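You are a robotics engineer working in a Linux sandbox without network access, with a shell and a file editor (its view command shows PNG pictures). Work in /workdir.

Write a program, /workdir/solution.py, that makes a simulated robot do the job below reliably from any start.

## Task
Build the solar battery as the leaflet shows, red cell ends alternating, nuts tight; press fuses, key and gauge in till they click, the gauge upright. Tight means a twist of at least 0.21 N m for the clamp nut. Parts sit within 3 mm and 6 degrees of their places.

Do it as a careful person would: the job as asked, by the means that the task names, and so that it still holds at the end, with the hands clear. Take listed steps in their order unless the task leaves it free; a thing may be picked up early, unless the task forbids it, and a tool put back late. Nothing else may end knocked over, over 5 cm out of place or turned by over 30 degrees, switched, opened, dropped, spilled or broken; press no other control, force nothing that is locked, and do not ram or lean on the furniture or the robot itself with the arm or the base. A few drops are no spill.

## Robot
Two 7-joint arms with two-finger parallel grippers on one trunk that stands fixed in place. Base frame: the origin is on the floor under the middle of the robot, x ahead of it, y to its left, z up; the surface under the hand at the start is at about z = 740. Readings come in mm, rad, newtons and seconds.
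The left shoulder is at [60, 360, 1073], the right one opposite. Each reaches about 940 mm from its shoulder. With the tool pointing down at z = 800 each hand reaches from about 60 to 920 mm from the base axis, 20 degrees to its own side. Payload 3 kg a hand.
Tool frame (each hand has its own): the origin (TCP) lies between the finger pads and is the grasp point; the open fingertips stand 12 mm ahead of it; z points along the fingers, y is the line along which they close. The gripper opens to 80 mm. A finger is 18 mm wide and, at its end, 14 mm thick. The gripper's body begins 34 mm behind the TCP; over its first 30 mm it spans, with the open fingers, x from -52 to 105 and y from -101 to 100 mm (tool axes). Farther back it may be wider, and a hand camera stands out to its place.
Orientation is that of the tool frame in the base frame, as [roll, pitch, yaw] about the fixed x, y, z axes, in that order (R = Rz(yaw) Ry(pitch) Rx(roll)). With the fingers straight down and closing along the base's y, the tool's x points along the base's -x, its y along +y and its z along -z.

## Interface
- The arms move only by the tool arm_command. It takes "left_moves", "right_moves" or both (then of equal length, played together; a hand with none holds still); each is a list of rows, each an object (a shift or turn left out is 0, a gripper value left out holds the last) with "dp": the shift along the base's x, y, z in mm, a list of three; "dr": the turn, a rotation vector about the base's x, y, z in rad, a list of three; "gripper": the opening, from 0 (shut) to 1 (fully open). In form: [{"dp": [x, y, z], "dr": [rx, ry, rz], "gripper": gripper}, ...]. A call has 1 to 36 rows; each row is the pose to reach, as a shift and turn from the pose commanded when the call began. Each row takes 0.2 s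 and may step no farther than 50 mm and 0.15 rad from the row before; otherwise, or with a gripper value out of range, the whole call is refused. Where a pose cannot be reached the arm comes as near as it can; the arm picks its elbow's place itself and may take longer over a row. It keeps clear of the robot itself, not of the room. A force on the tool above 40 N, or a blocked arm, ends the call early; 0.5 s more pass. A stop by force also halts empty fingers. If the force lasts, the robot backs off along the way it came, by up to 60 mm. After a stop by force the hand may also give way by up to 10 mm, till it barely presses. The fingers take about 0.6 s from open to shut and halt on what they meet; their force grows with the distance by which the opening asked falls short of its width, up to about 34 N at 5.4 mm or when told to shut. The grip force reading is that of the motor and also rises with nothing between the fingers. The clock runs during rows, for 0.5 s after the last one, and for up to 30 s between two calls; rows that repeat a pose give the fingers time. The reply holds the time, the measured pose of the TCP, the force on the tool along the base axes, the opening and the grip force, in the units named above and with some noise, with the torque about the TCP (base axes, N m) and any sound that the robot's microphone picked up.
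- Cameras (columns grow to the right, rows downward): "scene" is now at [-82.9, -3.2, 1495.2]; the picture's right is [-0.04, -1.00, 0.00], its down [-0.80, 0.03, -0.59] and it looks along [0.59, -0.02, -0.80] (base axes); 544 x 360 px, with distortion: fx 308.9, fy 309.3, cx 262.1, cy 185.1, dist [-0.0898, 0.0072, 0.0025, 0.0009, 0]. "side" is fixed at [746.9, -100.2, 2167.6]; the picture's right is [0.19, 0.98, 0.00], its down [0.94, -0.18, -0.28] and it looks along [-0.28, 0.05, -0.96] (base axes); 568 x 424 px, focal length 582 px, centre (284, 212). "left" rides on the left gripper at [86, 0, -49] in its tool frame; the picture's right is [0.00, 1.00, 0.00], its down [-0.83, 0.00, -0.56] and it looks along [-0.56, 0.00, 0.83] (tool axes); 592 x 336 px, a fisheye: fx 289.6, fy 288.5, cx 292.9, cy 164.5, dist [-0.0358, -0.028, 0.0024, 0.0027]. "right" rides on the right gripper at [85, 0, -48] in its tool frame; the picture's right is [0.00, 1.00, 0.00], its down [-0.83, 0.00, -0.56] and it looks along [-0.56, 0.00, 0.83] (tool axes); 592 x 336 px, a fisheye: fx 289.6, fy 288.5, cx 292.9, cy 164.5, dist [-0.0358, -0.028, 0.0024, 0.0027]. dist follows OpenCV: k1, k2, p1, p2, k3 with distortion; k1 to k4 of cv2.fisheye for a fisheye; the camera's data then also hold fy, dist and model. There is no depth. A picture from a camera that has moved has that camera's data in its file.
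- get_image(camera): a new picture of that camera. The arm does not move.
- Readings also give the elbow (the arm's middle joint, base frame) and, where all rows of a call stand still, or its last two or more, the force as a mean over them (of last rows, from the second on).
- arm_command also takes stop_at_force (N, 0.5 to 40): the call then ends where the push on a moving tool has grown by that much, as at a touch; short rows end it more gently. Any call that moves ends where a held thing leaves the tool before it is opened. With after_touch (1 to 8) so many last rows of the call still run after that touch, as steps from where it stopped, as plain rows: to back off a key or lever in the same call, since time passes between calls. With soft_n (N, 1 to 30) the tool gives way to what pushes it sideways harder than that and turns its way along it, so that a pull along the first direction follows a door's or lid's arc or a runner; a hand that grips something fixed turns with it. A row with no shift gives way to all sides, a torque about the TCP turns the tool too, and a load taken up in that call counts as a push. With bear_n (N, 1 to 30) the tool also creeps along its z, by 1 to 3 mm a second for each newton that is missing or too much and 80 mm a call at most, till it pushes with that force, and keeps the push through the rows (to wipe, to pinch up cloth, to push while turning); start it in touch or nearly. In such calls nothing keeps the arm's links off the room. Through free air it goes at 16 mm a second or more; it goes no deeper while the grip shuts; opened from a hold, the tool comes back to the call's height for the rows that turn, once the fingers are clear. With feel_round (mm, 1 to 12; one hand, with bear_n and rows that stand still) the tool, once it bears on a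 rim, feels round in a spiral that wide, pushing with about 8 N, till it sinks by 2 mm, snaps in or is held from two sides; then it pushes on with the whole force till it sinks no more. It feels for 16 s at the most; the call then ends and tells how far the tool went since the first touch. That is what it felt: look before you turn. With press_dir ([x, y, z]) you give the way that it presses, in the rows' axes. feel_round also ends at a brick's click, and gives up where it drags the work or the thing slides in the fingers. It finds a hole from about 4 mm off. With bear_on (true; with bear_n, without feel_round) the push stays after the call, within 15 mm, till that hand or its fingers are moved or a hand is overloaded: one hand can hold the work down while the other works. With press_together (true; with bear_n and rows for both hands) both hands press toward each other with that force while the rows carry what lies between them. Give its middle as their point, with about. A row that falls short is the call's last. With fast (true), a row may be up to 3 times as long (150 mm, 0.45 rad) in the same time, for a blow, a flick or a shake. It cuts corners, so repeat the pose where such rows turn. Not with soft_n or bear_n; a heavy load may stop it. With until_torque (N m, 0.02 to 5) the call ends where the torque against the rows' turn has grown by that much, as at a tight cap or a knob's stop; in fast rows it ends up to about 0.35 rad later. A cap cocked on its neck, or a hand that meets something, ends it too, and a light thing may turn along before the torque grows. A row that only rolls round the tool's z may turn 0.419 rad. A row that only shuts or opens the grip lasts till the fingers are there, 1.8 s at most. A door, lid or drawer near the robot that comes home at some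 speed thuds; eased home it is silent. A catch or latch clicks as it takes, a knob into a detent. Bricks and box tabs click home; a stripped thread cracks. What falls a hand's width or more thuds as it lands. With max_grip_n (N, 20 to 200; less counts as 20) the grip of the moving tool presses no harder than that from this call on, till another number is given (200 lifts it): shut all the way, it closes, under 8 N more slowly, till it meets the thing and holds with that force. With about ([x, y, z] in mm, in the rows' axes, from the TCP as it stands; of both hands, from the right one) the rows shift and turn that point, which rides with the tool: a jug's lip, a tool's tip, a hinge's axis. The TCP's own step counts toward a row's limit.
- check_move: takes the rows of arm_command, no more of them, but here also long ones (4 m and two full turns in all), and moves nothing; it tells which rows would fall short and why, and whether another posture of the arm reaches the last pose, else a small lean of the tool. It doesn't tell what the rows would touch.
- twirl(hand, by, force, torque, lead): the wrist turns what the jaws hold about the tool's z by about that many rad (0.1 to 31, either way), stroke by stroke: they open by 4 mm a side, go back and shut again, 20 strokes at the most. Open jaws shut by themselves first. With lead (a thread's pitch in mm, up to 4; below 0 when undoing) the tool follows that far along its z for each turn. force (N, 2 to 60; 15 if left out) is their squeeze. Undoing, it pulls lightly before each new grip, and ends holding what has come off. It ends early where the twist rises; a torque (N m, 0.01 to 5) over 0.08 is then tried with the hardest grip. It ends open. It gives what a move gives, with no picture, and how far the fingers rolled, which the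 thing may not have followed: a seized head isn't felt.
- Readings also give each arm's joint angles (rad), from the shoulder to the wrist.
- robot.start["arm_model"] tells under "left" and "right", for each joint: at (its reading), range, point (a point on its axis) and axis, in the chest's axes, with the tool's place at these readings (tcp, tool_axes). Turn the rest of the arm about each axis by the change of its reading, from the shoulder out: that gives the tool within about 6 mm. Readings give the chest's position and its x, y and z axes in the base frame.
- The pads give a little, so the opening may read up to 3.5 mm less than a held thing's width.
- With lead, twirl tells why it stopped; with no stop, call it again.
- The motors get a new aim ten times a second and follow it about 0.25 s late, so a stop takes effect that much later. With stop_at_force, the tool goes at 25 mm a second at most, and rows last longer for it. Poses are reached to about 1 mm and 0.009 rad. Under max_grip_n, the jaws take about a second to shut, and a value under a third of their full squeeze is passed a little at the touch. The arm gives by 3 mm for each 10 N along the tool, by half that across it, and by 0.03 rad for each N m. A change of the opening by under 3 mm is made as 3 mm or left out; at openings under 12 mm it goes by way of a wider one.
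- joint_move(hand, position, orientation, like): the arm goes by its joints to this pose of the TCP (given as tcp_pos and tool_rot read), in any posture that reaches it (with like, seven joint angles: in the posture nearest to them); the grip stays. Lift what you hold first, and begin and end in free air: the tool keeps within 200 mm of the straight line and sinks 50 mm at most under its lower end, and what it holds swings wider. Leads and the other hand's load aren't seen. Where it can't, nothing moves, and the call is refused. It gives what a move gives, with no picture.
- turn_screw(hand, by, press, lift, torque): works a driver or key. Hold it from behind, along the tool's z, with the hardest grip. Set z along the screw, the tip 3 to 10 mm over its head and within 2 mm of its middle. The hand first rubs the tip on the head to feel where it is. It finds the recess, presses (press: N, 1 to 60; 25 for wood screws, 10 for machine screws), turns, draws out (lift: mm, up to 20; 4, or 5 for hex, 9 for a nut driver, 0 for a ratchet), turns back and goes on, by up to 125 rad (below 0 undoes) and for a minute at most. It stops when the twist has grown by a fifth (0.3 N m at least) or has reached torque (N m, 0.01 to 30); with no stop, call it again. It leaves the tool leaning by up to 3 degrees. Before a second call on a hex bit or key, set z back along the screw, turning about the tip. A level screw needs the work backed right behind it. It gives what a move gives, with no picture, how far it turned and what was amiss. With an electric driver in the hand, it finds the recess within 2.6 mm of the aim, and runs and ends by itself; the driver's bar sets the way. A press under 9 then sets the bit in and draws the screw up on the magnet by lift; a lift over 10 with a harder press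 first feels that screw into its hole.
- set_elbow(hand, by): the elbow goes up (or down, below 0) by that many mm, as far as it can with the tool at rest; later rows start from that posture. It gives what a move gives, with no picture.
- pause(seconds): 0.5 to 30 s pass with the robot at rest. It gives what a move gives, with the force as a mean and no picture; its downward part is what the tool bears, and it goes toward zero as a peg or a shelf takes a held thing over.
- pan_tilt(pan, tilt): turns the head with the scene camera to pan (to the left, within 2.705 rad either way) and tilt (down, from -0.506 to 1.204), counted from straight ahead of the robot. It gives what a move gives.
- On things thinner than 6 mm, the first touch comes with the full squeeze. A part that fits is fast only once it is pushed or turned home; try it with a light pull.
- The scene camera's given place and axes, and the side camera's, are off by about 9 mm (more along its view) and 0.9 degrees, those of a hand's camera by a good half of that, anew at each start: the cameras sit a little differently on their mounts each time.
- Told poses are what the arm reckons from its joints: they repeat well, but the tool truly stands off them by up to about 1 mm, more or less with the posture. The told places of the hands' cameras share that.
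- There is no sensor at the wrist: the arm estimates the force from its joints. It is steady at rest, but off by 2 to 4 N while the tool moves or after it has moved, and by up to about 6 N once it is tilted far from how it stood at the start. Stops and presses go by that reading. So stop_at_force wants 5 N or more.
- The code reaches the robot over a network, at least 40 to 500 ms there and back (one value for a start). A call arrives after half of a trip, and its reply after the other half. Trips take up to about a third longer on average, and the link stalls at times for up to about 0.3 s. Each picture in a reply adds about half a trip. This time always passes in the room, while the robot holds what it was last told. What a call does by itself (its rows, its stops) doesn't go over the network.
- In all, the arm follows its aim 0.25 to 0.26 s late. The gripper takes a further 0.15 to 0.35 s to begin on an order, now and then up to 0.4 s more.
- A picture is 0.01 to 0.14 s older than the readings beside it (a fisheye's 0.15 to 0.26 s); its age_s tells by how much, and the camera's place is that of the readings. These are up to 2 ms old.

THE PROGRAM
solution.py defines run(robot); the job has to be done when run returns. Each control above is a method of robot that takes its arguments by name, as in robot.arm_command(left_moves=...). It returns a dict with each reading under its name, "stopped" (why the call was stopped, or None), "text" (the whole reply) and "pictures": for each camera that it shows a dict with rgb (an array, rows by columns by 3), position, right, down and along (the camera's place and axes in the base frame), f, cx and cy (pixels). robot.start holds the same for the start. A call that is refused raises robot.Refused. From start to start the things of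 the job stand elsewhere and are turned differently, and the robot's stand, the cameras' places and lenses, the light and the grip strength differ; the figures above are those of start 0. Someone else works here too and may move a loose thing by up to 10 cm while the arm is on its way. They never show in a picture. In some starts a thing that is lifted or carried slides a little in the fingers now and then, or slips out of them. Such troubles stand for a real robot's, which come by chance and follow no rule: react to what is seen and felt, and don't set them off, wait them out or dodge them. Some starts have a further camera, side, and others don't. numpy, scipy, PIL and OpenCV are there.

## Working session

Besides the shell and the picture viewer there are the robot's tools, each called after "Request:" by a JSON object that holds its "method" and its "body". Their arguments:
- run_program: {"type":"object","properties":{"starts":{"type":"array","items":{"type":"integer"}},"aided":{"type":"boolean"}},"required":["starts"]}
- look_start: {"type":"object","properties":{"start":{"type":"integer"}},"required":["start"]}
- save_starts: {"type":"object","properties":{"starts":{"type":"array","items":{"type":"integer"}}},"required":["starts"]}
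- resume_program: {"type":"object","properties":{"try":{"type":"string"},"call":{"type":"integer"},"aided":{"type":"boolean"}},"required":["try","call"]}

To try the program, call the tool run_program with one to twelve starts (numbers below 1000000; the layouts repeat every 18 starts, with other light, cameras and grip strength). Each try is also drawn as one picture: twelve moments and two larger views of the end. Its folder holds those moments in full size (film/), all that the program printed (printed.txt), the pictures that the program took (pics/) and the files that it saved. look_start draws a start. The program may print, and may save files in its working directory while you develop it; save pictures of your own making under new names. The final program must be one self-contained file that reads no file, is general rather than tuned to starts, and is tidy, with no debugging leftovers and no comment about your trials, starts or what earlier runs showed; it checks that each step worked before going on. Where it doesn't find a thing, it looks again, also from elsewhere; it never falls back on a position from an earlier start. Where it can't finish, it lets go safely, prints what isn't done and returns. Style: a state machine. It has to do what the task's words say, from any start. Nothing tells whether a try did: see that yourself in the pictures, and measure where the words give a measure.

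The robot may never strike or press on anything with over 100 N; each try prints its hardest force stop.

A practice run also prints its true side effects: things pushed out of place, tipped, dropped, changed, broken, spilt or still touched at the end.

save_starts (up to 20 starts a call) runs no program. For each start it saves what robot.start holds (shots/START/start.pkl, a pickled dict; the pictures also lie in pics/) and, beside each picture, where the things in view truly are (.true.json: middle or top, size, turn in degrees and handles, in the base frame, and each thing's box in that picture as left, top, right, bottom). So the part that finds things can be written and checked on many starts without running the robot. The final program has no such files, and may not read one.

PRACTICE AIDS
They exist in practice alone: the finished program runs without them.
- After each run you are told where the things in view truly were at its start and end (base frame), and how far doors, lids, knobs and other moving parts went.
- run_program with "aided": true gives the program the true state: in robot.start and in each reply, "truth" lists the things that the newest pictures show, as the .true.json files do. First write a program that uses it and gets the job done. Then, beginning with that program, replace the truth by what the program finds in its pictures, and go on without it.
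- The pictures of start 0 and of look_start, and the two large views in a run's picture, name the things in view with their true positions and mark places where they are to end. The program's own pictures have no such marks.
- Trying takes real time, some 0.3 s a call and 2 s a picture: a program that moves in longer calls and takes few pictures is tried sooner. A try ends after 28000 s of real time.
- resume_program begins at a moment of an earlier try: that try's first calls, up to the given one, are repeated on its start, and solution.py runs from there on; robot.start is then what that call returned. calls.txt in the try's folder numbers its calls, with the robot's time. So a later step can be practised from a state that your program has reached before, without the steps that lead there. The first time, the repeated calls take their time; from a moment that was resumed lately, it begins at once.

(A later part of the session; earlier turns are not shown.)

```bash
cd /workdir && cat src/a_geometry.py src/b_models.py
```

```text
"""Builds the solar battery of the leaflet with two arms and their hand cameras.

Every thing is known by a model of boxes and cylinders. Colour finds a thing, its edges give its pose, and the same
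models keep the hands clear. A state machine takes the parts in the leaflet's order and checks each one.
Lengths are in mm, angles in rad; a pose is a 4 x 4 matrix in the robot's base frame.
"""
import itertools
import math
from collections import Counter
from contextlib import suppress
from dataclasses import dataclass, field, replace
from functools import cache, cached_property

import cv2
import numpy as np
from scipy import ndimage
from scipy.optimize import least_squares
from scipy.spatial import ConvexHull, cKDTree
from scipy.spatial.transform import Rotation

TABLE_Z = 740.0
PI = math.pi
X, Y, Z = np.eye(3)
DOWN = np.diag([-1.0, 1.0, -1.0])


class Trouble(Exception):
    """A step did not go as planned; the state machine looks again and tries anew."""


# ---------------------------------------------------------------- geometry

def rot(vector):
    return cv2.Rodrigues(np.asarray(vector, float))[0]


def rotvec(matrix):
    return Rotation.from_matrix(matrix[:3, :3]).as_rotvec()


def pose(place=(0, 0, 0), axes=None):
    T = np.eye(4)
    T[:3, 3] = place
    if axes is not None:
        T[:3, :3] = axes
    return T


def inv(T):
    return pose(-T[:3, :3].T @ T[:3, 3], T[:3, :3].T)


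def apply(T, points):
    return np.asarray(points, float) @ T[:3, :3].T + T[:3, 3]


def shifted(T, by):
    return pose(T[:3, 3] + by, T[:3, :3])


def turned(T, by, about):
    R = rot(by)
    return pose(about + R @ (T[:3, 3] - about), R @ T[:3, :3])


def length(v):
    return np.sqrt(np.einsum("...i,...i", v, v))


def unit(v):
    v = np.asarray(v, float)
    return v / np.maximum(length(v), 1e-9)[..., None]


def angle(a, b):
    return math.acos(float(np.clip(unit(a) @ unit(b), -1, 1)))


def wrap(a):
    return (a + PI) % (2 * PI) - PI


def swing(a, b):
    """The smallest turn that takes direction a to direction b."""
    return unit(np.cross(a, b)) * angle(a, b)


def heading(T):
    return math.atan2(T[1, 0], T[0, 0])


def spread(low, high, step):
    """The middles of the pieces, each about a step long, between low and high."""
    n = max(1, round((high - low) / step))
    return low + (np.arange(n) + 0.5) * (high - low) / n


def fenced(low, high, step):
    """Points at most a step apart from low to high, both included."""
    return np.linspace(low, high, max(1, math.ceil((high - low) / step)) + 1)


def lattice(*axes):
    return np.stack(np.meshgrid(*axes, indexing="ij"), -1).reshape(-1, len(axes))


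# ---------------------------------------------------------------- shapes

class Box:
    def __init__(self, x, y, z, colour=None):
        self.low, self.high = np.array([x, y, z], float).T
        self.middle, self.half = (self.low + self.high) / 2, (self.high - self.low) / 2
        self.colour = colour

    def distance(self, points):
        d = np.abs(points - self.middle) - self.half
        return length(np.maximum(d, 0)) + np.minimum(d.max(-1), 0)

    def span(self, start, way):
        """Where the lines start + t * way enter and leave."""
        way = np.where(np.abs(way) < 1e-9, 1e-9, way)
        a, b = (self.low - start) / way, (self.high - start) / way
        return np.minimum(a, b).max(-1), np.maximum(a, b).min(-1)

    def faces(self, step, spacing=spread):
        """Points on the surface, their normals and the area that each stands for."""
        for k, side in itertools.product(range(3), (-1, 1)):
            if self.half[k] == 0 and side < 0:
                continue
            axes = [spacing(lo, hi, step) for lo, hi in zip(self.low, self.high)]
            axes[k] = [self.middle[k] + side * self.half[k]]
            points = lattice(*axes)
            area = 4 * np.prod(np.delete(self.half, k))
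            if area > 0:
                yield points, np.tile(np.eye(3)[k] * side, (len(points), 1)), area / len(points)

    def edges(self, step):
        """Points on the edges, their tangents and the normals of the two faces that meet there."""
        flat = self.half[2] == 0
        for k, si, sj in itertools.product(range(3), (-1, 1), (-1, 1)):
            i, j = [n for n in range(3) if n != k]
            if self.half[k] < 1.5 or (flat and sj < 0):
                continue
            along = spread(self.low[k] + 0.7, self.high[k] - 0.7, step)
            points = np.tile(self.middle, (len(along), 1))
            points[:, k] = along
            points[:, i] += si * self.half[i]
            points[:, j] += sj * self.half[j]
            e = np.eye(3)
            yield [points] + [np.tile(v, (len(along), 1)) for v in (e[k], Z if flat else e[i] * si, e[j] * sj)]


class Cylinder:
    """Its axis is along z."""

    def __init__(self, diameter, z, colour=None, at=(0, 0)):
        self.radius, self.colour = diameter / 2, colour
        self.low = np.array([at[0] - self.radius, at[1] - self.radius, z[0]], float)
        self.high = np.array([at[0] + self.radius, at[1] + self.radius, z[1]], float)
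        self.middle, self.half = (self.low + self.high) / 2, (self.high - self.low) / 2

    def distance(self, points):
        q = points - self.middle
        d = np.stack([length(q[..., :2]) - self.radius, np.abs(q[..., 2]) - self.half[2]], -1)
        return length(np.maximum(d, 0)) + np.minimum(d.max(-1), 0)

    def span(self, start, way):
        q = start - self.middle
        a = np.maximum(np.sum(way[..., :2] ** 2, -1), 1e-9)
        b = np.sum(q[..., :2] * way[..., :2], -1)
        square = b * b - a * (np.sum(q[..., :2] ** 2, -1) - self.radius ** 2)
        root = np.sqrt(np.maximum(square, 0))
        rise = np.where(np.abs(way[..., 2]) < 1e-9, 1e-9, way[..., 2])
        lo, hi = (-self.half[2] - q[..., 2]) / rise, (self.half[2] - q[..., 2]) / rise
        enter = np.maximum((-b - root) / a, np.minimum(lo, hi))
        leave = np.minimum((-b + root) / a, np.maximum(lo, hi))
        return enter, np.where(square > 0, leave, -np.inf)

    def ring(self, radius, step):
        a = np.arange(n := max(8, round(2 * PI * radius / step))) * 2 * PI / n
        return np.stack([np.cos(a), np.sin(a), 0 * a], -1)

    def faces(self, step, spacing=spread):
        if self.half[2] > 0:
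            out, rise = self.ring(self.radius, step), spacing(-self.half[2], self.half[2], step)
            points = (self.middle + out * self.radius + rise[:, None, None] * Z).reshape(-1, 3)
            yield points, np.tile(out, (len(rise), 1)), 4 * PI * self.radius * self.half[2] / len(points)
        disc = lattice(*[spread(-self.radius, self.radius, min(step, self.radius))] * 2, [0])
        disc = disc[length(disc) < self.radius]
        for side in (1, -1) if self.half[2] > 0 else (1,):
            normals = np.tile(Z * side, (len(disc), 1))
            yield self.middle + disc + normals * self.half[2], normals, PI * self.radius ** 2 / len(disc)

    def edges(self, step):
        out = self.ring(self.radius, step)
        for side in (1, -1) if self.half[2] > 0 else (1,):
            cap = np.tile(Z * side, (len(out), 1))
            points = self.middle + out * self.radius + cap * self.half[2]
            yield [points, np.cross(Z, out), out if self.half[2] > 0 else cap, cap]

    def outline(self, eye, step):
        """The two lines along which the mantle is seen edge-on from the eye."""
        toward = (eye - self.middle) * [1, 1, 0]
        rise = spread(0.7 - self.half[2], self.half[2] - 0.7, step)
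        if self.half[2] < 1.5 or length(toward) < 1.2 * self.radius:
            return
        for side in (-1, 1):
            out = rot(Z * side * math.acos(self.radius / length(toward))) @ unit(toward)
            yield self.middle + out * self.radius + rise[:, None] * Z, np.tile(Z, (len(rise), 1)), out


def box(sx, sy, z, colour=None, at=(0, 0)):
    return Box((at[0] - sx / 2, at[0] + sx / 2), (at[1] - sy / 2, at[1] + sy / 2), z, colour)


def patch(sx, sy, z, colour, at=(0, 0)):
    return box(sx, sy, (z, z), colour, at)


def spot(diameter, z, colour, at=(0, 0)):
    return Cylinder(diameter, (z, z), colour, at)


@dataclass(eq=False)
class Grip:
    """A way to hold a part: the tool's pose in the part's frame, and the width between the pads.

    hanging is the part's turn when the fingers come straight down on it. A rough grip may turn the part as it shuts.
    """
    T: np.ndarray
    width: float
    cost: float
    hanging: np.ndarray
    rough: bool = False

    @property
    def approach(self):
        return -self.hanging[2]


def grips(tips, closing, approach, width, leans=(), cost=0.0, turns=2):
    """The fingers come along approach till their tips reach a point, at each of the turns about that line and
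    leaning either way about the line along which they close."""
    found = []
    for k, lean in itertools.product(range(turns), (0, *leans, *-np.array(leans))):
        y = rot(approach * 2 * PI * k / turns) @ closing
        z = rot(y * lean) @ approach
        pad = np.array(tips) - approach * (9 * math.cos(lean) + 8.5 * abs(math.sin(lean)))
        found.append(Grip(pose(pad - 3 * z, np.array([np.cross(y, z), y, z]).T), width, cost + 6 * abs(lean),
                          DOWN @ [np.cross(y, approach), y, approach]))
    return found


def flank_grips(depth, z, closing, width, leans, cost=0.0):
    """The fingers come from either side at a height, till their tips are that deep past the part's axis."""
    across = np.cross(closing, Z)
    return [grip for way in (across, -across) for grip in grips(way * depth + Z * z, closing, way, width, leans, cost)]


class Shape:
    """A rigid thing, upright as in the leaflet, with its origin under its middle.

    marks are flat patches and holes on faces that look up. rests are the turns in which it can lie, the usual one
    first. folds is the number of turns about z that leave it alike, 0 for a round thing.
    """

    def __init__(self, name, solids, marks=(), step=2.5, folds=1, rests=((0, 0, 0),), grips=()):
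        self.name, self.solids, self.marks, self.step = name, solids, marks, step
        self.folds, self.rests, self.grips = folds, [rot(r) for r in rests], grips
        self.low, self.high = np.min([s.low for s in solids], 0), np.max([s.high for s in solids], 0)
        self.middle, self.radius = (self.low + self.high) / 2, length(self.high - self.low) / 2
        self.colour = max(solids, key=lambda s: np.prod(s.half)).colour
        self.wires = [(s.colour, np.vstack([p for p, _, _ in s.faces(12, fenced)])) for s in (*solids, *marks)]
        self.hull = np.vstack([p for s in solids for p, _, _ in s.faces(max(4, step), fenced)])
        self.hull = self.hull[self.distance(self.hull) > -0.1]

        edges = [np.vstack(c) for c in zip(*(e for s in (*solids, *marks) for e in s.edges(step)))]
        bare = self.distance(edges[0] + 0.3 * (edges[2] + edges[3])) > 0.1
        self.edge, self.tangent, self.face_a, self.face_b = (c[bare] for c in edges)

        skin = []
        for solid in (*solids, *marks):
            for points, normals, area in solid.faces(1.2 * step):
                keep = self.distance(points + 0.3 * normals) > 0.1
                for mark in marks[marks.index(solid) + 1:] if solid in marks else marks:
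                    keep &= mark.distance(points) > 0.05
                if solid.colour and keep.any():
                    n = keep.sum()
                    skin.append((points[keep], normals[keep], np.full(n, area), np.full(n, COLOURS.index(solid.colour))))
        self.skin, self.normal, self.area, self.paint = (np.concatenate(c) for c in zip(*skin))

    def distance(self, points):
        return np.min([s.distance(points) for s in self.solids], 0)

    def hides(self, points, eye):
        """Which points (in the shape's frame) it hides from the eye."""
        way, hidden = eye - points, np.zeros(len(points), bool)
        for solid in self.solids:
            enter, leave = solid.span(points, way)
            hidden |= (leave > np.maximum(enter, 0)) & (enter < 1)
        return hidden

    def contours(self, eye):
        """The points on edges and outlines that the eye sees, and their tangents, in the shape's frame."""
        look = unit(eye - self.edge)
        a, b = np.sum(look * self.face_a, 1), np.sum(look * self.face_b, 1)
        facing = np.maximum(a, b) > 0.12
        points, tangents = [self.edge[facing]], [self.tangent[facing]]
        lifted = [(self.edge + 0.3 * (self.face_a + self.face_b))[facing]]
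        for solid in self.solids:
            if isinstance(solid, Cylinder):
                for line, along, out in solid.outline(eye, self.step):
                    points.append(line)
                    tangents.append(along)
                    lifted.append(line + 0.3 * out)
        seen = ~self.hides(np.vstack(lifted), eye)
        return np.vstack(points)[seen], np.vstack(tangents)[seen]


# ---------------------------------------------------------------- the things of the job

COLOURS = ["table", "red", "orange", "yellow", "lime", "blue", "wood", "black", "grey", "white", "brass", "metal"]

DECK, FLOOR, SHOULDER, ROD_TOP = 32.0, 8.0, 135.0, 162.0
SOCKET_X = -80.0
FUSE_Y = {"red": 98.0, "blue": 52.0, "yellow": 6.0}
KEY_Y, GAUGE_Y = -46.0, -100.0
POCKET_Y, SLOT_Y, ROD_Y = (66.0, 22.0, -22.0, -66.0), (44.0, 0.0, -44.0), (110.0, -110.0)
POST_X, WASHER_TOP, PITCH = 15.0, 107.0, 1.25
RACK_FLOOR, RACK_Y = 5.0, (45.0, 0.0, -45.0)

CASE = Shape("case", [
    Box((-113, -37), (-125, 125), (5, DECK), "grey"), Box((-37, 37), (-125, 125), (5, 40), "grey"),
    Box((-116, 40), (-128, 128), (0, 5)),
    *[Cylinder(14, (40, SHOULDER), at=(0, y)) for y in ROD_Y],
    *[Cylinder(8, (SHOULDER, ROD_TOP), at=(0, y)) for y in ROD_Y]], [
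    *[patch(53.6, 28.6, 40, "black", (0, y)) for y in POCKET_Y],
    *[patch(59.4, 9.4, 40, "black", (0, y)) for y in SLOT_Y],
    *[patch(4, 23, DECK, "black", (SOCKET_X, y)) for y in FUSE_Y.values()],
    *[patch(13, 40, DECK, colour, (SOCKET_X - 23, y)) for colour, y in FUSE_Y.items()],
    spot(12.8, DECK, "black", (SOCKET_X, KEY_Y)), spot(30.8, DECK, "black", (SOCKET_X, GAUGE_Y))], step=5)
BLOCK = Shape("wooden block", [box(50, 200, (0, 22), "wood")], step=5, folds=2)
RACK = Shape("rack", [box(80, 140, (0, 20), "wood")], step=5, folds=2)
FULL_RACK = Shape(
    "full rack", [*RACK.solids, *[box(58, 8, (20, RACK_FLOOR + 75), "lime", (0, y)) for y in RACK_Y]], step=5, folds=2)
LEAFLET = Shape("leaflet", [box(300, 420, (0, 4), "metal")], step=10, rests=[(0, -PI / 3, 0)])

LEANS = (0.15, 0.3, 0.45)
UPRIGHT, UPSIDE_DOWN, ON_X, ON_Y = np.array([(0, 0, 0), (PI, 0, 0), (0, PI / 2, 0), (PI / 2, 0, 0)])
FUSES = {colour: Shape(
    colour + " fuse", [box(8.8, 28.8, (12.5, 34), colour), *[box(1, 8.2, (0, 12.5), "metal", (0, y)) for y in (-7, 7)]],
    step=2, folds=2, rests=[ON_X, UPRIGHT, UPSIDE_DOWN, ON_Y],
    grips=[*grips((0, 0, 18), X, -Z, 9, LEANS), *grips((0, 0, 23), Y, -Z, 29, LEANS, 6), *grips((0, 0, 28), X, Z, 9, LEANS),
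           *[grip for z, cost in ((12, 1.5), (15, 0.7), (18, 0), (24, 0.5)) for grip in flank_grips(3, z, Y, 29, LEANS, cost)]])
    for colour in FUSE_Y}
KEY = Shape(
    "key", [box(8.6, 32.8, (20, 37.5), "red"), Cylinder(22, (15.5, 19), "red"), Cylinder(12, (0, 15.5), "red")],
    step=2, folds=2, rests=[(0, 1.89, 0), UPRIGHT, UPSIDE_DOWN, ON_Y],
    grips=[*grips((0, 0, 22.5), X, -Z, 9, LEANS), *grips((0, 0, 14), X, Z, 12, LEANS), *flank_grips(6, 3.5, X, 12, LEANS, 3),
           *[grip for z, depth, cost in ((21, 7.5, 1), (24, 6.5, 0.5), (27, 5.5, 0), (24, 4, 2))
             for grip in flank_grips(depth, z, Y, 34, (0.15, 0.32, 0.5), cost)]])
GAUGE = Shape(
    "gauge", [Cylinder(37.8, (14.3, 25), "black"), Cylinder(27.6, (0, 14.3), "black"), Cylinder(32.2, (25, 26.5), "white")],
    folds=0, rests=[UPRIGHT, UPSIDE_DOWN, ON_X],
    grips=[*grips((0, 0, 16.5), Y, -Z, 38, LEANS[:2], turns=16), *grips((0, 0, 11), Y, Z, 28, LEANS[:2], turns=4),
           *flank_grips(9, 2.5, Y, 28, LEANS), *flank_grips(9, 24, Y, 38, LEANS)])
INSULATOR = Shape(
    "insulating plate", [box(58, 8, (0, 75), "lime")], step=4, folds=2, rests=[UPRIGHT, ON_Y, ON_X],
    grips=[*grips((0, 0, 56), X, -Z, 58, LEANS),
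           *[grip for x in (0, -18, 18) for grip in grips((x, 0, 56), Y, -Z, 8, LEANS, 1 + abs(x) / 9)],
           *flank_grips(2.5, 37, X, 58, LEANS), *flank_grips(-6, 37, Y, 8, LEANS)])
CELL = Shape(
    "cell", [box(52, 27, (0, 105), "blue"),
             *[Cylinder(14, (105, WASHER_TOP), "metal", (x, 0)) for x in (-POST_X, POST_X)],
             *[Cylinder(6, (WASHER_TOP, 117), "metal", (x, 0)) for x in (-POST_X, POST_X)]],
    [patch(26, 27, 105, "red", (-13, 0)), patch(26, 27, 105, "black", (13, 0))], step=3.5,
    rests=[UPRIGHT, ON_Y, -ON_Y, ON_X, -ON_X],
    grips=[*grips((0, 0, 84), X, -Z, 52, LEANS),
           *[grip for x in (0, -12, 12) for grip in grips((x, 0, 86), Y, -Z, 27, LEANS, 1 + abs(x) / 3)],
           *flank_grips(9, 52, X, 52, LEANS), *flank_grips(3, 52, Y, 27, LEANS)])
LINK = Shape(
    "link", [box(14.8, 17.8, (3, 18.5), "orange"), box(14.6, 61.5, (0, 3), "orange")],
    [spot(8.2, 3, None, (0, y)) for y in (-22, 22)], step=2, folds=2, rests=[UPRIGHT, ON_X, UPSIDE_DOWN],
    grips=[*grips((0, 0, 5), X, -Z, 15, LEANS), *grips((0, 0, 5), Y, -Z, 18, LEANS, 3), *grips((0, 0, 7), Y, Z, 61.5, LEANS),
           *flank_grips(6, 1.5, Y, 61.5, LEANS), *flank_grips(6, 13, Y, 18, LEANS[:2])])
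TERMINALS = {colour: Shape(
    colour + " terminal", [Cylinder(17.4, (0, 20), colour), Cylinder(12, (20, 36.5), colour), Cylinder(8, (36.5, 42), "brass")],
    step=2, folds=0, rests=[UPRIGHT, ON_X],
    grips=[*grips((0, 0, 23), Y, -Z, 12, LEANS[:2], turns=12), *flank_grips(7.5, 8, Y, 18, LEANS)])
    for colour in ("red", "black")}
PRESSURE_PLATE = Shape(
    "pressure plate", [box(54, 248, (0, 12), "white")],
    [*[spot(9.6, 12, None, (0, y)) for y in ROD_Y], *[spot(15, 12, None, (-POST_X, y)) for y in (66, -66)],
     patch(16, 16, 12, "red", (8, 66)), patch(16, 16, 12, "black", (8, -66))], step=4,
    grips=[grip for y in (0, -12, 12) for grip in grips((0, y, 1.5), X, -Z, 54, LEANS[:2], abs(y) / 3)])
NUT = Shape(
    "nut", [Cylinder(29.8, (5.5, 17), "black"), Cylinder(17.5, (0, 5.5))], [spot(8.3, 17, "black")],
    step=2, folds=0, rests=[UPRIGHT, UPSIDE_DOWN, ON_X],
    grips=[*grips((0, 0, 5), Y, -Z, 30, turns=12), *grips((0, 0, 15), Y, Z, 30, LEANS[:2], turns=4),
           *flank_grips(6, 10.5, Y, 30, LEANS), *flank_grips(6, 7, Y, 30, LEANS, 1)])


@dataclass(eq=False)
class Thing:
    shape: Shape
    T: np.ndarray
    fitted: bool = False
    quality: float = 0.0

    @property
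    def middle(self):
        return apply(self.T, self.shape.middle)

    @property
    def upright(self):
        return self.T[2, 2] > 0.9

    @property
    def upside_down(self):
        return self.T[2, 2] < -0.8

    def hides(self, points, eye):
        way = eye - points
        t = np.clip(np.sum((self.middle - points) * way, 1) / np.sum(way * way, 1), 0, 1)
        near = length(points + t[:, None] * way - self.middle) < self.shape.radius
        if near.any():
            back = inv(self.T)
            near[near] = self.shape.hides(apply(back, points[near]), apply(back, eye))
        return near
```

```bash
cd /workdir && cat src/c_hand.py src/e_arm.py src/f_room.py src/h_motion.py
```

```text
# ---------------------------------------------------------------- the hand's own shape, in its tool frame

CAMERA_PLACE, CAMERA_PITCH = np.array([86.0, 0.0, -49.0]), 0.597
CAMERA_AXIS = np.array([-math.sin(CAMERA_PITCH), 0.0, math.cos(CAMERA_PITCH)])
FINGERTIP, FULL_OPENING = 12.0, 80.0
FINGER_MARGIN, BODY_MARGIN = 1.0, 5.0


class Hull:
    """A convex piece of the hand, given by cross sections (z, x from, x to, y from, y to) from the front back.

    side tells which finger it moves with, 0 for none.
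    """

    def __init__(self, *sections, side=0):
        self.side, self.margin = side, FINGER_MARGIN if side else BODY_MARGIN
        corners = np.array([(x, y, z) for z, x0, x1, y0, y1 in sections for x in (x0, x1) for y in (y0, y1)], float)
        self.planes = np.unique(ConvexHull(corners).equations.round(5), axis=0)
        self.middle = (corners.min(0) + corners.max(0)) / 2
        self.radius = length(corners - self.middle).max()
        step = 3.5 if side else 9
        rings = [ring for a, b in zip(sections, sections[1:])
                 for ring in np.linspace(a, b, math.ceil(np.abs(np.subtract(a, b)).max() / step) + 1)]
        points = np.unique(np.vstack([lattice(fenced(*sorted(r[1:3]), step), fenced(*sorted(r[3:]), step), r[:1])
                                      for r in rings]), axis=0)
        self.skin = points[self.distance(points) > -2]

    def distance(self, points):
        return (points @ self.planes[:, :3].T + self.planes[:, 3]).max(-1)

    def hides(self, points, eye, margin):
        height = self.planes[:, :3] @ eye + self.planes[:, 3] - margin
        slope = (points - eye) @ self.planes[:, :3].T
        t = -height / np.where(np.abs(slope) < 1e-9, 1e-9, slope)
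        enter, leave = np.where(slope < 0, t, 0).max(1), np.where(slope >= 0, t, 1).min(1)
        return enter < np.minimum(leave, 1)

    def placed(self, T, opening):
        return T @ pose(Y * self.side * opening / 2)


FINGERS = [Hull(*[(z, -x, x, side * y0, side * y1) for z, x, y0, y1 in piece], side=side) for side in (-1, 1) for piece in (
    [(FINGERTIP, 9, 0, 14), (-6, 9.5, 0, 14)],
    [(-6, 9.5, 6, 14), (-23, 10.5, 11, 24.5), (-34, 10.5, 11, 24.5)])]
PALM = Hull((-33, -11, 11, -91, 91), (-48, -15, 15, -102, 102), (-72, -21, 21, -104, 104), (-140, -24, 24, -92, 92))
HAND = [*FINGERS, PALM,
        Hull((-41, -53, -28, -18, 18), (-86, -53, -28, -18, 18)),
        Hull((-44, 86, 95, -14, 14), (-59, 69, 106, -14, 14), (-76, 72, 90, -14, 14)),
        Hull((-60, 68, 80, -6, 6), (-82, 20, 74, -6, 6), (-94, 20, 34, -6, 6)),
        Hull((-76, -32, 32, -32, 32), (-100, -44, 44, -44, 44), (-200, -46, 46, -46, 46))]
HAND_SKIN = np.vstack([hull.skin for hull in HAND])
HAND_SIDES, HAND_MARGINS = np.vstack([np.tile([hull.side, hull.margin], (len(hull.skin), 1)) for hull in HAND]).T


def hand_points(T, opening):
    return apply(T, HAND_SKIN + np.outer(HAND_SIDES, Y) * opening / 2)

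# ---------------------------------------------------------------- an arm

ROW_SHIFT, ROW_TURN, MOST_ROWS = 45.0, 0.135, 36
WRIST_RADIUS, GIVE = 62.0, 0.33


def yaw_and_tilt(T):
    """A tool's orientation as a turn about the vertical from DOWN, followed by a tilt."""
    tilt = swing(-Z, T[:3, 2])
    return heading(rot(-tilt) @ T[:3, :3] @ DOWN), tilt


def between(A, B, winding=0, shift=ROW_SHIFT, turn=ROW_TURN):
    """Evenly spaced tool poses after A up to B; winding adds full turns about the vertical."""
    (yaw_a, tilt_a), (yaw_b, tilt_b) = yaw_and_tilt(A), yaw_and_tilt(B)
    yaw, way = wrap(yaw_b - yaw_a) + 2 * PI * winding, B[:3, 3] - A[:3, 3]
    lean = max(length(tilt_a), length(tilt_b))
    swept = math.hypot(yaw, length(tilt_b - tilt_a)) * (1 + 0.25 * lean)
    n = max(1, math.ceil(length(way) / shift), math.ceil(swept / turn))
    return [pose(A[:3, 3] + way * t, rot(tilt_a + (tilt_b - tilt_a) * t) @ rot(Z * (yaw_a + yaw * t)) @ DOWN)
            for t in np.arange(1, n + 1) / n]


class Arm:
    def __init__(self, robot, name):
        self.robot, self.name, self.side = robot, name, 1 if name == "left" else -1
        model = robot.start["arm_model"][name]
        chest = pose(robot.start["chest position"], np.array(robot.start["chest axes"]).T)
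        self.zero, self.limits = np.array(model["at"]), np.array(model["range"])
        self.pivots, self.axes = apply(chest, model["point"]), unit(model["axis"]) @ chest[:3, :3].T
        self.home = chest @ pose(model["tcp"], np.array(model["tool_axes"]).T)
        self.lens = Lens()
        self.held = self.grip = self.in_hand = None
        self.clicks = 0
        self.read(robot.start)
        ready = pose([460, 360 * self.side, 1075], DOWN)
        course = self.course(self.joints, self.T, ready)
        self.ready = (course[1], ready) if course else (self.joints, self.T)

    def read(self, reply):
        own = {key[len(self.name) + 1:]: value for key, value in reply.items() if key.startswith(self.name + "_")}
        self.T = pose(own["tcp_pos"], Rotation.from_euler("xyz", own["tool_rot"]).as_matrix())
        self.joints, self.opening = np.array(own["joint angles"]), own["grip_width"]
        self.force, self.torque = np.array(own["contact_force"]), np.array(own["torque"])
        self.text = reply["text"]
        self.clicks += any(line.startswith("heard") and ("snap" in line or "click" in line) for line in self.text.split("\n"))
        if self.held:
            self.held.T = self.T @ self.in_hand

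    def chain(self, joints):
        """The tool's pose at these joint angles, a point on each joint's axis, and the axes."""
        R, at, pivots, axes = np.eye(3), np.zeros(3), [], []
        for pivot, axis, turn in zip(self.pivots, self.axes, joints - self.zero):
            pivots.append(R @ pivot + at)
            axes.append(R @ axis)
            R = R @ rot(axis * turn)
            at = pivots[-1] - R @ pivot
        return pose(at, R) @ self.home, np.array(pivots), np.array(axes)

    def wrist(self, joints):
        """The middles of balls that hold the wrist and the near half of the forearm."""
        T, pivots, axes = self.chain(joints)
        crank = np.linspace(pivots[5], apply(T, -Z * 215), 3)
        forearm = np.linspace(pivots[5], (pivots[5] + pivots[3]) / 2, 5)
        return np.vstack([crank, forearm + 45 * axes[5], forearm - 45 * axes[5]])

    def follow(self, joints, poses):
        """The joint angles after moving through the poses, or None if one is out of comfortable reach."""
        spare = np.array([0.15, 0.15, 0.15, 0.08, 0.15, 0.1, 0.25])
        low, high = np.minimum(self.limits[:, 0] + spare, joints), np.maximum(self.limits[:, 1] - spare, joints)
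        low[3] = min(0.6, joints[3])
        for goal in poses:
            for _ in range(8):
                T, pivots, axes = self.chain(joints)
                error = np.r_[(goal[:3, 3] - T[:3, 3]) / 300, cv2.Rodrigues(goal[:3, :3] @ T[:3, :3].T)[0][:, 0]]
                if length(error) < 0.01:
                    break
                jacobian = np.hstack([np.cross(axes, T[:3, 3] - pivots) / 300, axes]).T
                step = jacobian.T @ np.linalg.solve(jacobian @ jacobian.T + 0.002 * np.eye(6), error)
                joints = np.clip(joints + step, low, high)
            else:
                return None
        return joints

    def course(self, joints, A, B):
        """The winding by which the tool gets from A to B, and the joint angles there; None if there is no way."""
        turn = wrap(yaw_and_tilt(B)[0] - yaw_and_tilt(A)[0])
        for winding in (0, -int(np.sign(turn))):
            wrist = joints[6] + self.side * (turn + 2 * PI * winding)
            if self.limits[6, 0] - 1.5 < wrist < self.limits[6, 1] + 1.5:
                there = self.follow(joints, between(A, B, winding, 150, 0.5))
                if there is not None:
                    return winding, there
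        return None

    def play(self, poses, opening=None, **options):
        """Moves through the poses. Returns why the robot stopped early, or None."""
        while poses:
            turns = np.cumsum([length(rotvec(b @ inv(a))) for a, b in zip([self.T] + poses, poses)])
            n = min(MOST_ROWS, int(np.searchsorted(turns, 3.0)))
            rows = [{"dp": (T[:3, 3] - self.T[:3, 3]).tolist(), "dr": rotvec(T @ inv(self.T)).tolist()} for T in poses[:n]]
            if opening is not None:
                rows[0]["gripper"] = float(np.clip(opening / FULL_OPENING, 0, 1))
            reply = self.robot.arm_command(**{self.name + "_moves": rows}, **options)
            self.read(reply)
            if reply["stopped"] or "out of reach" in self.text:
                return reply["stopped"] or "out of reach"
            poses = poses[n:] and between(self.T, poses[n]) + poses[n + 1:]
        return None

    def travel(self, poses, opening=None):
        """Moves through free air and comes to rest."""
        stopped = self.play(poses + poses[-1:], opening)
        if stopped or length(self.T[:3, 3] - poses[-1][:3, 3]) > 12:
            raise Trouble(f"the {self.name} arm was stopped: {stopped or 'it fell short'}")

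    def line(self, goal, opening=None, shift=ROW_SHIFT):
        self.travel(between(self.T, goal, shift=shift), opening)

    def usual_posture(self):
        """The joint angles that the planner expects at the tool's pose, if the arm has drifted away from them."""
        course = self.course(*self.ready, self.T)
        return course[1] if course and np.abs(course[1] - self.joints).max() > 0.35 else None

    def take_posture(self, joints, T):
        """Goes by the joints to a pose, in the posture nearest to these angles, if the robot allows it."""
        orientation = Rotation.from_matrix(T[:3, :3]).as_euler("xyz")
        with suppress(self.robot.Refused):
            self.read(self.robot.joint_move(hand=self.name, position=T[:3, 3].tolist(),
                                            orientation=orientation.tolist(), like=joints.tolist()))

    def unwound(self, spare):
        """The tool's pose, rolled as far as it takes to have the last joint that far from its ends."""
        roll = np.clip(self.joints[6], self.limits[6, 0] + spare, self.limits[6, 1] - spare) - self.joints[6]
        return turned(self.T, self.chain(self.joints)[2][6] * roll, self.T[:3, 3])

    def fingers(self, opening):
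        """Opens or shuts the fingers and waits for them."""
        self.play([self.T] * 3, opening)

    def touch(self, goal, force, step):
        """Goes slowly to a goal, or till it touches something. Tells whether it did."""
        return bool(self.play(between(self.T, goal, shift=step) + [goal], stop_at_force=force))

    def press(self, force, rows=6, **options):
        """Pushes straight down with a force, and eases off again."""
        self.play([self.T] * rows, bear_n=force, press_dir=[0, 0, -1], **options)
        self.play([shifted(self.T, Z * GIVE * max(0.0, self.force[2] - 2))] * 2)

    def twirl(self, by, torque):
        """Screws down what stands between the fingers. Tells whether the torque was reached."""
        reply = self.robot.twirl(hand=self.name, by=by, force=20, torque=torque, lead=PITCH)
        self.read(reply)
        return "torque asked" in (reply["stopped"] or "")

    def has_lost(self):
        """Whether the fingers have closed over the place of what they held."""
        return self.opening < (4 if self.grip.rough else self.grip.width - 5)


# ---------------------------------------------------------------- room to move

FAR = 20.0


def gap_to(thing, points, margins=0.0):
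    """How far the points stay from a thing beyond their margins, up to FAR."""
    local, shape = apply(inv(thing.T), points), thing.shape
    margins = np.broadcast_to(margins, len(points))
    near = np.all(np.abs(local - shape.middle) < shape.high - shape.middle + FAR + margins[:, None], 1)
    return (shape.distance(local[near]) - margins[near]).min(initial=FAR) if near.any() else FAR


def things_gap(a, b):
    if length(a.middle - b.middle) > a.shape.radius + b.shape.radius + FAR:
        return FAR
    return min(gap_to(q, apply(p.T, p.shape.hull)) for p, q in ((a, b), (b, a)))


def clearance(T, opening, things):
    """The spare room of a hand amid the things and over the table; below 0 the pose is too tight."""
    points = hand_points(T, opening)
    low, high = points.min(0) - FAR, points.max(0) + FAR
    least = min(FAR, (points[:, 2] - TABLE_Z - HAND_MARGINS).min() + 6) if low[2] + FAR > TABLE_Z + 0.5 else -FAR
    for thing in things:
        middle, radius = thing.middle, thing.shape.radius
        if least > -8 and np.all((middle + radius > low) & (middle - radius < high)):
            under = points[:, 2] < middle[2] + radius + FAR
            least = min(least, gap_to(thing, points[under], HAND_MARGINS[under]))
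    return least


def hands_clearance(A, opening_a, B, opening_b):
    """The spare room between two hands."""
    points, least = hand_points(A, opening_a), FAR
    for hull in HAND:
        local = apply(inv(hull.placed(B, opening_b)), points)
        near = length(local - hull.middle) < hull.radius + FAR
        least = (hull.distance(local[near]) - np.maximum(HAND_MARGINS[near], hull.margin)).min(initial=least)
    return least


def wrist_clearance(arm, joints, things):
    """The spare room of an arm's wrist and forearm."""
    points = arm.wrist(joints)
    return min([points[:, 2].min() - TABLE_Z - WRIST_RADIUS] + [gap_to(thing, points, WRIST_RADIUS) for thing in things])


def top_of(thing):
    return apply(thing.T, thing.shape.hull)[:, 2].max()


def foot_of(thing):
    return apply(thing.T, thing.shape.hull)[:, 2].min()


def level_at(point, things):
    """The height of whatever is under a point."""
    level = TABLE_Z
    for thing in things:
        start, way = apply(inv(thing.T), [*point[:2], 2000]), -thing.T[2, :3]
        for solid in thing.shape.solids:
            enter, leave = solid.span(start, way)
            if leave > enter:
                level = max(level, 2000 - enter)
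    return level


# ---------------------------------------------------------------- moving and looking

CRUISE_Z = TABLE_Z + 180
ELBOW_ROOM, FARTHEST_ASIDE = 370.0, 760.0


def camera_pose(target, distance, yaw, lean):
    """The tool pose whose camera looks at the target, leaning that far from straight down."""
    axes = rot(Z * yaw) @ rot(Y * (CAMERA_PITCH - lean)) @ DOWN
    return pose(target - axes @ (distance * CAMERA_AXIS + CAMERA_PLACE), axes)


class Mover:
    """Both arms amid the known things."""

    def __init__(self, robot):
        self.robot = robot
        self.arms = [Arm(robot, "right"), Arm(robot, "left")]
        self.case, self.things = None, []

    def other(self, arm):
        return self.arms[arm is self.arms[0]]

    def around(self, *excepted):
        """The things that stand somewhere, but for these."""
        held = [arm.held for arm in self.arms]
        return [thing for thing in self.things if thing not in excepted and thing not in held]

    def room_for(self, arm, T, opening):
        """The spare room of the hand, with what it holds, at a pose."""
        things, other = self.around(), self.other(arm)
        least = clearance(T, opening, things)
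        if arm.held:
            carried = Thing(arm.held.shape, T @ arm.in_hand)
            least = min([least] + [things_gap(carried, thing) for thing in things])
        if length(T[:3, 3] - other.T[:3, 3]) < 550:
            least = min(least, hands_clearance(T, opening, other.T, other.opening))
        return least

    def admits(self, arm, T, opening):
        return stretch(arm, T) < 20 and self.room_for(arm, T, opening) >= 0

    def cruising(self, arm, T, extra):
        """The pose raised, if need be, till the hand and what it holds pass over all but the leaflet."""
        low = hand_points(T, arm.opening)[:, 2].min()
        if arm.held:
            low = min(low, foot_of(Thing(arm.held.shape, T @ arm.in_hand)))
        return shifted(T, Z * max(0.0, CRUISE_Z + extra - low))

    def ways(self, arm, goal):
        """Lists of stops on the way to the goal, the safest first."""
        for extra in (0, 50, 120):
            over_here, over_there = self.cruising(arm, arm.T, extra), self.cruising(arm, goal, extra)
            yield [over_here, over_there, goal]
            yield [over_here, shifted(over_here, -X * (70 + extra)), shifted(over_there, -X * (70 + extra)), over_there, goal]
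            level = pose([450, (arm.T[1, 3] + goal[1, 3]) / 2, max(1000, over_here[2, 3], over_there[2, 3])], DOWN)
            yield [over_here, level, over_there, goal]
        yield from ([over_there, goal], [over_here, goal], [level, over_there, goal], [over_here, level, goal], [level, goal])

    def route(self, arm, goal, opening):
        """The poses up, across and down to the goal; None if no way is clear and in reach."""
        needed = min(12, self.room_for(arm, arm.T, arm.opening), self.room_for(arm, goal, opening)) - 2
        for stops in self.ways(arm, goal) if self.admits(arm, goal, opening) else ():
            poses, joints, at = [], arm.joints, arm.T
            for stop in stops:
                course = arm.course(joints, at, stop)
                if course is None:
                    break
                if not np.allclose(stop, at):
                    poses += between(at, stop, course[0])
                    if stop is not goal and length(stop[:3, 3] - at[:3, 3]) > 60:
                        poses.append(stop)
                joints, at = course[1], stop
            else:
                if wrist_clearance(arm, joints, self.around()) >= 0 and all(
                        self.room_for(arm, T, opening if T[2, 3] > arm.T[2, 3] else arm.opening) >= needed for T in poses):
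                    return poses or [goal]
        return None

    def reach(self, arm, goals, opening=None):
        """Goes to the first of the goals to which there is a way, if need be from the ready posture. Tells whether it did."""
        width = arm.opening if opening is None else opening
        for afresh in (False, True):
            if afresh:
                goals = [goal for goal in goals if self.admits(arm, goal, width) and arm.course(*arm.ready, goal)]
                if goals:
                    self.get_ready(arm)
            if poses := next(filter(None, (self.route(arm, goal, width) for goal in goals)), None):
                arm.travel(poses, opening)
                return True
        return False

    def get_ready(self, arm):
        """Brings the arm to the pose and posture from which the planner reckons."""
        joints, T = arm.ready
        arm.travel(self.route(arm, T, arm.opening) or between(arm.T, self.cruising(arm, arm.T, 130)))
        if np.abs(joints - arm.joints).max() > 0.3:
            arm.take_posture(joints, T)

    def go(self, arm, goals, opening=None):
        """Like reach, once the other arm is out of the way."""
        other = self.other(arm)
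        farthest = max(other.side * T[1, 3] for T in (arm.T, goals[0]))
        if not other.held and other.side * other.T[1, 3] < min(farthest + ELBOW_ROOM, FARTHEST_ASIDE) - 5:
            self.park(other, max(farthest, other.side * self.case.T[1, 3] + 120))
        self.straighten(arm)
        return self.reach(arm, goals, opening)

    def straighten(self, arm):
        """The elbow creeps round as the arm works; this brings it back, with the empty hand well clear of all."""
        if not arm.held and arm.usual_posture() is not None:
            high = self.cruising(arm, arm.T, 50)
            if self.room_for(arm, high, arm.opening) >= FAR and arm.follow(arm.joints, [high]) is not None:
                arm.line(high)
                if (joints := arm.usual_posture()) is not None:
                    arm.take_posture(joints, arm.T)

    def park(self, arm, farthest):
        """Takes the arm aside, so that the other one can come that far over to its side."""
        aside = arm.side * np.clip(farthest + ELBOW_ROOM, 330, FARTHEST_ASIDE)
        places = itertools.product((420, 520), (1080, 1000), (0, -0.8 * arm.side))
        if not self.reach(arm, [pose([x, aside, z], rot(Z * yaw) @ DOWN) for x, z, yaw in places]):
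            raise Trouble(f"the {arm.name} arm finds no way aside")
        self.straighten(arm)

    def look(self, arm):
        """A view from the hand's camera. Its place is reckoned from the tool's, so that the two agree."""
        picture = self.robot.get_image(camera=arm.name)["pictures"][arm.name]
        return View(dict(picture, position=apply(arm.T, CAMERA_PLACE)), arm.lens, [(a.T, a.opening) for a in self.arms])

    def look_at(self, arm, target, distance, yaws, leans):
        """A view of the target from the first pose that can be had, or None."""
        goals = [camera_pose(target, distance, yaw, lean) for yaw in yaws for lean in leans]
        return self.look(arm) if self.go(arm, goals) else None
```

```bash
cd /workdir && cat src/i_plan.py
```

```text
# ---------------------------------------------------------------- the leaflet's steps, and how to hold each part

@dataclass(eq=False)
class Step:
    """A part's place in the case's frame. entry is the height over that place at which it meets its rim or post."""
    shape: Shape
    place: np.ndarray
    entry: float
    ending: str = "rest"
    part: Thing = None
    troubles: int = 0
    plans: int = 0
    setbacks: Counter = field(default_factory=Counter)

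    def twins(self):
        """The turns about the upright that leave the step done."""
        count = 1 if self.shape is GAUGE else self.shape.folds or 12
        return [pose(axes=rot(Z * 2 * PI * k / count)) for k in range(count)]


def leaflet_steps():
    washer = FLOOR + WASHER_TOP
    return [
        *[Step(FUSES[colour], pose([SOCKET_X, y, DECK - 12]), 12, "click") for colour, y in FUSE_Y.items()],
        Step(KEY, pose([SOCKET_X, KEY_Y, DECK - 16]), 16, "click"),
        Step(GAUGE, pose([SOCKET_X, GAUGE_Y, DECK - 14]), 14, "click"),
        *[Step(INSULATOR, pose([0, y, FLOOR]), 40 - FLOOR) for y in SLOT_Y],
        *[Step(CELL, pose([0, y, FLOOR], rot(Z * PI * k)), 40 - FLOOR) for k, y in enumerate(POCKET_Y)],
        *[Step(LINK, pose([POST_X * (-1) ** k, y, washer]), 10) for k, y in enumerate(SLOT_Y)],
        Step(TERMINALS["red"], pose([-POST_X, POCKET_Y[0], washer]), 10),
        Step(TERMINALS["black"], pose([-POST_X, POCKET_Y[3], washer]), 10),
        Step(PRESSURE_PLATE, pose([0, 0, SHOULDER]), ROD_TOP - SHOULDER),
        *[Step(NUT, pose([0, y, SHOULDER + 12]), ROD_TOP - SHOULDER - 12, "screw") for y in ROD_Y]]


@dataclass
class Hold:
    arm: Arm
    grip: Grip
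    cost: float


@dataclass
class Plan:
    """The holds through which a part goes on its way to the target, and its pose as it passes from hand to hand."""
    part: Thing
    holds: list
    target: np.ndarray
    meeting: np.ndarray = None

    @property
    def cost(self):
        return sum(hold.cost for hold in self.holds) + HANDOVER_COST * (len(self.holds) - 1)


LEAST_PLAY, HANDOVER_COST, SETBACK_COST, HANDOVER_Z, HOVER = 2.5, 12.0, 8.0, 1075.0, 110.0


class Planner:
    """Chooses the arms and grips for taking a part to a target. things are all that stands about, but for the part.

    setbacks counts how often each grip has failed.
    """

    def __init__(self, arms, things, setbacks):
        self.arms, self.things, self.setbacks, self.known = arms, things, setbacks, {}

    def crowding(self, T, width):
        """The cost of letting the hand down to a pose; infinite if it doesn't fit."""
        key = (*np.round(T[:3].ravel(), 2) + 0.0, width)
            room = FAR if T[2, 2] < -0.8 else -FAR
            for up in (0, 60):
                if room >= 0:
                    room = min(room, clearance(shifted(T, Z * up), width + 2 * LEAST_PLAY, self.things))
            self.known[key] = max(0.0, 6 - room) ** 2 / 5 if room >= 0 else math.inf

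    def reaches(self, arm, T):
        """Whether the arm gets down to a pose from over it."""
        key = (*np.round(T[:3].ravel(), 2) + 0.0, arm)
            rise = max(HOVER, CRUISE_Z + 30 - T[2, 3])
            course = arm.course(*arm.ready, shifted(T, Z * rise)) if stretch(arm, T) < 12 else None
            joints = arm.follow(course[1], [shifted(T, Z * rise / 2), T]) if course else None
            self.known[key] = joints is not None and wrist_clearance(arm, joints, self.things) >= 0

    def holds(self, T, grips):
        """The holds that have room at a part in this pose, the cheapest first."""
        options = [(self.crowding(T @ grip.T, grip.width), grip) for grip in grips]
        return sorted((Hold(arm, grip, cost + grip.cost / 2 + SETBACK_COST * self.setbacks[grip] + stretch(arm, T @ grip.T))
                       for cost, grip in options if cost < math.inf for arm in self.arms), key=lambda hold: hold.cost)

    def lifts(self, part, most):
        """The holds in reach that lift the part: first its own grips, then rough ones."""
        for rough in (False, True):
            holds = self.holds(part.T, pinches(part) if rough else part.shape.grips)
            yield list(itertools.islice((hold for hold in holds if self.reaches(hold.arm, part.T @ hold.grip.T)), most))

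    def ease(self, part):
        """2 if one of its own grips lifts the part, 1 if only a rough one does, else 0."""
        return next((2 - k for k, lifts in enumerate(self.lifts(part, 1)) if lifts), 0)

    def plan(self, part, targets):
        """The cheapest plan that is in reach, or None."""
        lifts, plans = self.holds(part.T, part.shape.grips), []
        for target in targets:
            for first, last in itertools.product(lifts, self.holds(target, part.shape.grips)):
                if first.arm is last.arm and first.grip is last.grip:
                    plans.append(Plan(part, [replace(first, cost=first.cost + last.cost)], target))
                elif first.arm is not last.arm and abs(first.grip.approach @ last.grip.approach) < 0.1:
                    plans.append(Plan(part, [first, last], target))
        return next(filter(self.works, sorted(plans, key=lambda plan: plan.cost)), None)

    def works(self, plan):
        """Tells whether the arms can follow the plan, and fills in where they meet."""
        first, last = plan.holds[0], plan.holds[-1]
        if not (self.reaches(first.arm, plan.part.T @ first.grip.T) and self.reaches(last.arm, plan.target @ last.grip.T)):
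            return False
        plan.meeting = self.meeting(first, last) if first is not last and can_pass(first.grip, last.grip) else None
        return first is last or plan.meeting is not None

    def meeting(self, giver, taker):
        """A pose of the part in which the giver holds it from the side and the taker comes from above, or None."""
        hanging = pose(axes=taker.grip.hanging)
        side = hanging @ giver.grip.T
        for x, bearing in itertools.product((430, 500, 370), (1.2, 0.8, 1.57, 0.4)):
            turn = -giver.arm.side * bearing - math.atan2(side[1, 2], side[0, 2])
            T = pose([x, 0, HANDOVER_Z - side[2, 3]], rot(Z * turn)) @ hanging
            if giver.arm.course(*giver.arm.ready, T @ giver.grip.T) and self.reaches(taker.arm, T @ taker.grip.T):
                return T
        return None

    def shift(self, part, lifts, target):
        """The cheapest plan by which one of these holds takes the part to the target, or None."""
        holds = [replace(hold, cost=hold.cost + stretch(hold.arm, target @ hold.grip.T) + crowding) for hold in lifts
                 if (crowding := self.crowding(target @ hold.grip.T, hold.grip.width)) < math.inf]
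        return next(filter(self.works, (Plan(part, [hold], target) for hold in sorted(holds, key=lambda hold: hold.cost))), None)

    def aside(self, part, on_table, wanted=lambda T: True):
        """A plan that takes the part to an open place on the table that is wanted there, or None."""
        for lifts in filter(None, self.lifts(part, 16)):
            plans = filter(None, (self.shift(part, lifts, T) for T in open_places(part, self.things, on_table)))
            if plan := next((plan for plan in itertools.islice(plans, 32) if wanted(plan.target)), None):
                return plan
        return None

    def turning(self, part, on_table):
        """A plan that lays a part that is upside down on its side, or sets one on its side upright; None if there is none."""
        rest = next(rest for rest in part.shape.rests if (abs(rest[2, 2]) < 0.5 if part.upside_down else rest[2, 2] > 0.9))
        return self.plan(part, open_places(Thing(part.shape, pose(part.T[:3, 3], rest)), self.things, on_table, 8))

    def unload(self, arm, on_table):
        """A plan that sets what the arm holds down on an open place."""
        hanging = Thing(arm.held.shape, pose(arm.held.T[:3, 3], arm.grip.hanging))
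        for T in open_places(hanging, self.things, on_table):
            if self.crowding(T @ inv(arm.in_hand), arm.grip.width) < math.inf and self.reaches(arm, T @ inv(arm.in_hand)):
                return Plan(arm.held, [Hold(arm, arm.grip, 0)], T)
        raise Trouble(f"there is no room to put the {arm.held.shape.name} down")


@cache
def can_pass(first, second):
    """Whether a second hand can come down on a part that a first one holds, and the first one draw back."""
    ways = itertools.chain(
        ((first.T, first.width, shifted(second.T, -second.approach * up), second.width + 8) for up in (0, 15, 35)),
        ((first.T @ pose(-Z * back), first.width + 8, second.T, second.width) for back in (0, 15, 35)))
    return all(hands_clearance(*way) >= 0 for way in ways)


def pinches(part):
    """Rough grips from above across a small part's outline, whichever way it lies."""
    if part.shape.radius > 50:
        return []
    points = apply(part.T, part.shape.hull)
    level = max(points[:, 2].min() + 1.5, points[:, 2].max() - 19)
    points, found = points[points[:, 2] > level - 1] - part.middle, []
    for turn, offset in itertools.product(np.arange(12) * PI / 12, (0, -4, 4)):
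        across, closing, _ = rot(Z * turn).T
        spanned = points[np.abs(points @ across - offset) < 10] @ closing
        if len(spanned) and (width := np.ptp(spanned)) < FULL_OPENING - 12:
            tips = [*(part.middle + across * offset + closing * (spanned.min() + width / 2))[:2], level]
            found += [replace(grip, T=inv(part.T) @ grip.T, hanging=grip.hanging @ part.T[:3, :3], rough=True)
                      for grip in grips(tips, closing, -Z, width, LEANS, width / 2 + abs(offset))]
    return found


def stretch(arm, T):
    """The cost of a tool pose for an arm: far out, close in, over on the other side, or with the wrist wound far round."""
    out = T[:2, 3] - 200 * T[:2, 2] - arm.pivots[0, :2]
    wound = abs(wrap(yaw_and_tilt(T)[0] - math.atan2(out[1], out[0]) + 0.75 * arm.side))
    beyond = [(340 - length(out)) / 35, (-arm.side * T[1, 3] - 150) / 80, wound - 1.6]
    return ((length(out) - 520) / 170) ** 2 + np.sum(np.maximum(beyond, 0) ** 2)


def open_places(part, things, on_table, count=120):
    """Poses on the table for the part, lying as it does now: the roomiest and nearest first."""
    grid = lattice(CHART_X, CHART_Y, [TABLE_Z])
    room = ndimage.distance_transform_edt(on_table.reshape(len(CHART_X), -1)).ravel() * CHART_STEP - 10
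    for thing in things:
        outline = cKDTree(apply(thing.T, thinned(thing.shape.hull, 1500))[:, :2])
        keep_off = 60 if thing.shape is CASE else 30 * (top_of(thing) > TABLE_Z + 45)
        room = np.minimum(room, outline.query(grid[:, :2], distance_upper_bound=160)[0] - keep_off)
    room = room.reshape(len(CHART_X), -1)
    spots, places = lattice(np.arange(260, 760, 20), np.arange(-600, 700, 20)), []
    effort = length(spots - part.middle[:2]) / 30 + length(spots - [450, 0]) / 25
    for turn in np.arange(-3, 5) * PI / 4 - wrap(4 * heading(part.T)) / 4 * part.upright:
        T = resting(part.shape, rot(Z * turn) @ part.T[:3, :3], np.zeros(3), TABLE_Z)
        cells = (spots[:, None] + apply(T, thinned(part.shape.hull, 80))[:, :2] - grid[0, :2]) / CHART_STEP
        least = ndimage.map_coordinates(room, np.moveaxis(cells, -1, 0), order=1).min(1)
        merit = np.where(least > 8, np.minimum(least, 45) - effort - abs(turn), -np.inf)
        while merit.max() > -np.inf:
            places.append((merit.max(), shifted(T, [*spots[merit.argmax()], 0])))
            merit[length(spots - spots[merit.argmax()]) < 70] = -np.inf
    return [T for _, T in sorted(places, key=lambda place: -place[0])[:count]]


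def next_plan(arms, things, steps, case, on_table):
    """The plan for the first of the steps, or else one that moves a part aside to make it possible; None if neither."""
    step, loose = steps[0], [thing for thing in things if thing.shape.grips and not thing.fitted]
    targets = [case.T @ step.place @ twin for twin in step.twins()]

    def planner(*without, more=()):
        return Planner(arms, [thing for thing in things if thing not in without] + list(more), step.setbacks)

    def freeing(part, blockers, wanted=lambda T: True):
        """Moves the part aside, or else the nearest of the things that may be in its way."""
        plan = planner(part).aside(part, on_table, wanted)
        near = sorted((thing for thing in blockers if thing is not part),
                      key=lambda thing: things_gap(thing, part) + length(thing.middle - part.middle))
        if not plan and not planner(part).ease(part):
            for k, blocker in enumerate(near[:4]):
                if planner(part, *near[:k + 1]).ease(part):
                    return freeing(blocker, near)
        return plan

    ghost = Thing(step.shape, targets[0])
    for later in loose:
        if later.shape is not step.shape and length(later.middle - ghost.middle) < later.shape.radius + 170:
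            ease = planner(*loose, more=[ghost]).ease(later)
            if ease < 2 and ease < planner(*loose).ease(later) and (plan := freeing(later, loose)):
                return plan

    def onward(own, part):
        """A hand-over gives a quarter turn, and a gauge has to show its dial before it is taken to its place."""
        if part.upside_down or (part.shape is GAUGE and not part.upright):
            return own.turning(part, on_table)
        return own.plan(part, targets)

    parts = [thing for thing in loose if thing.shape is step.shape]
    plans = [plan for part in parts if (plan := onward(planner(part), part))]
    if plans:
        return min(plans, key=lambda plan: plan.cost)
    for part in parts:
        own = planner(part)
        if plan := freeing(part, loose, lambda T: onward(own, Thing(part.shape, T))):
            return plan
    for blocker in sorted(loose, key=lambda thing: length(thing.middle - ghost.middle)):
        if top_of(blocker) > TABLE_Z + 40 and length(blocker.middle - ghost.middle) < 170 and (plan := freeing(blocker, loose)):
            return plan
    return None
```

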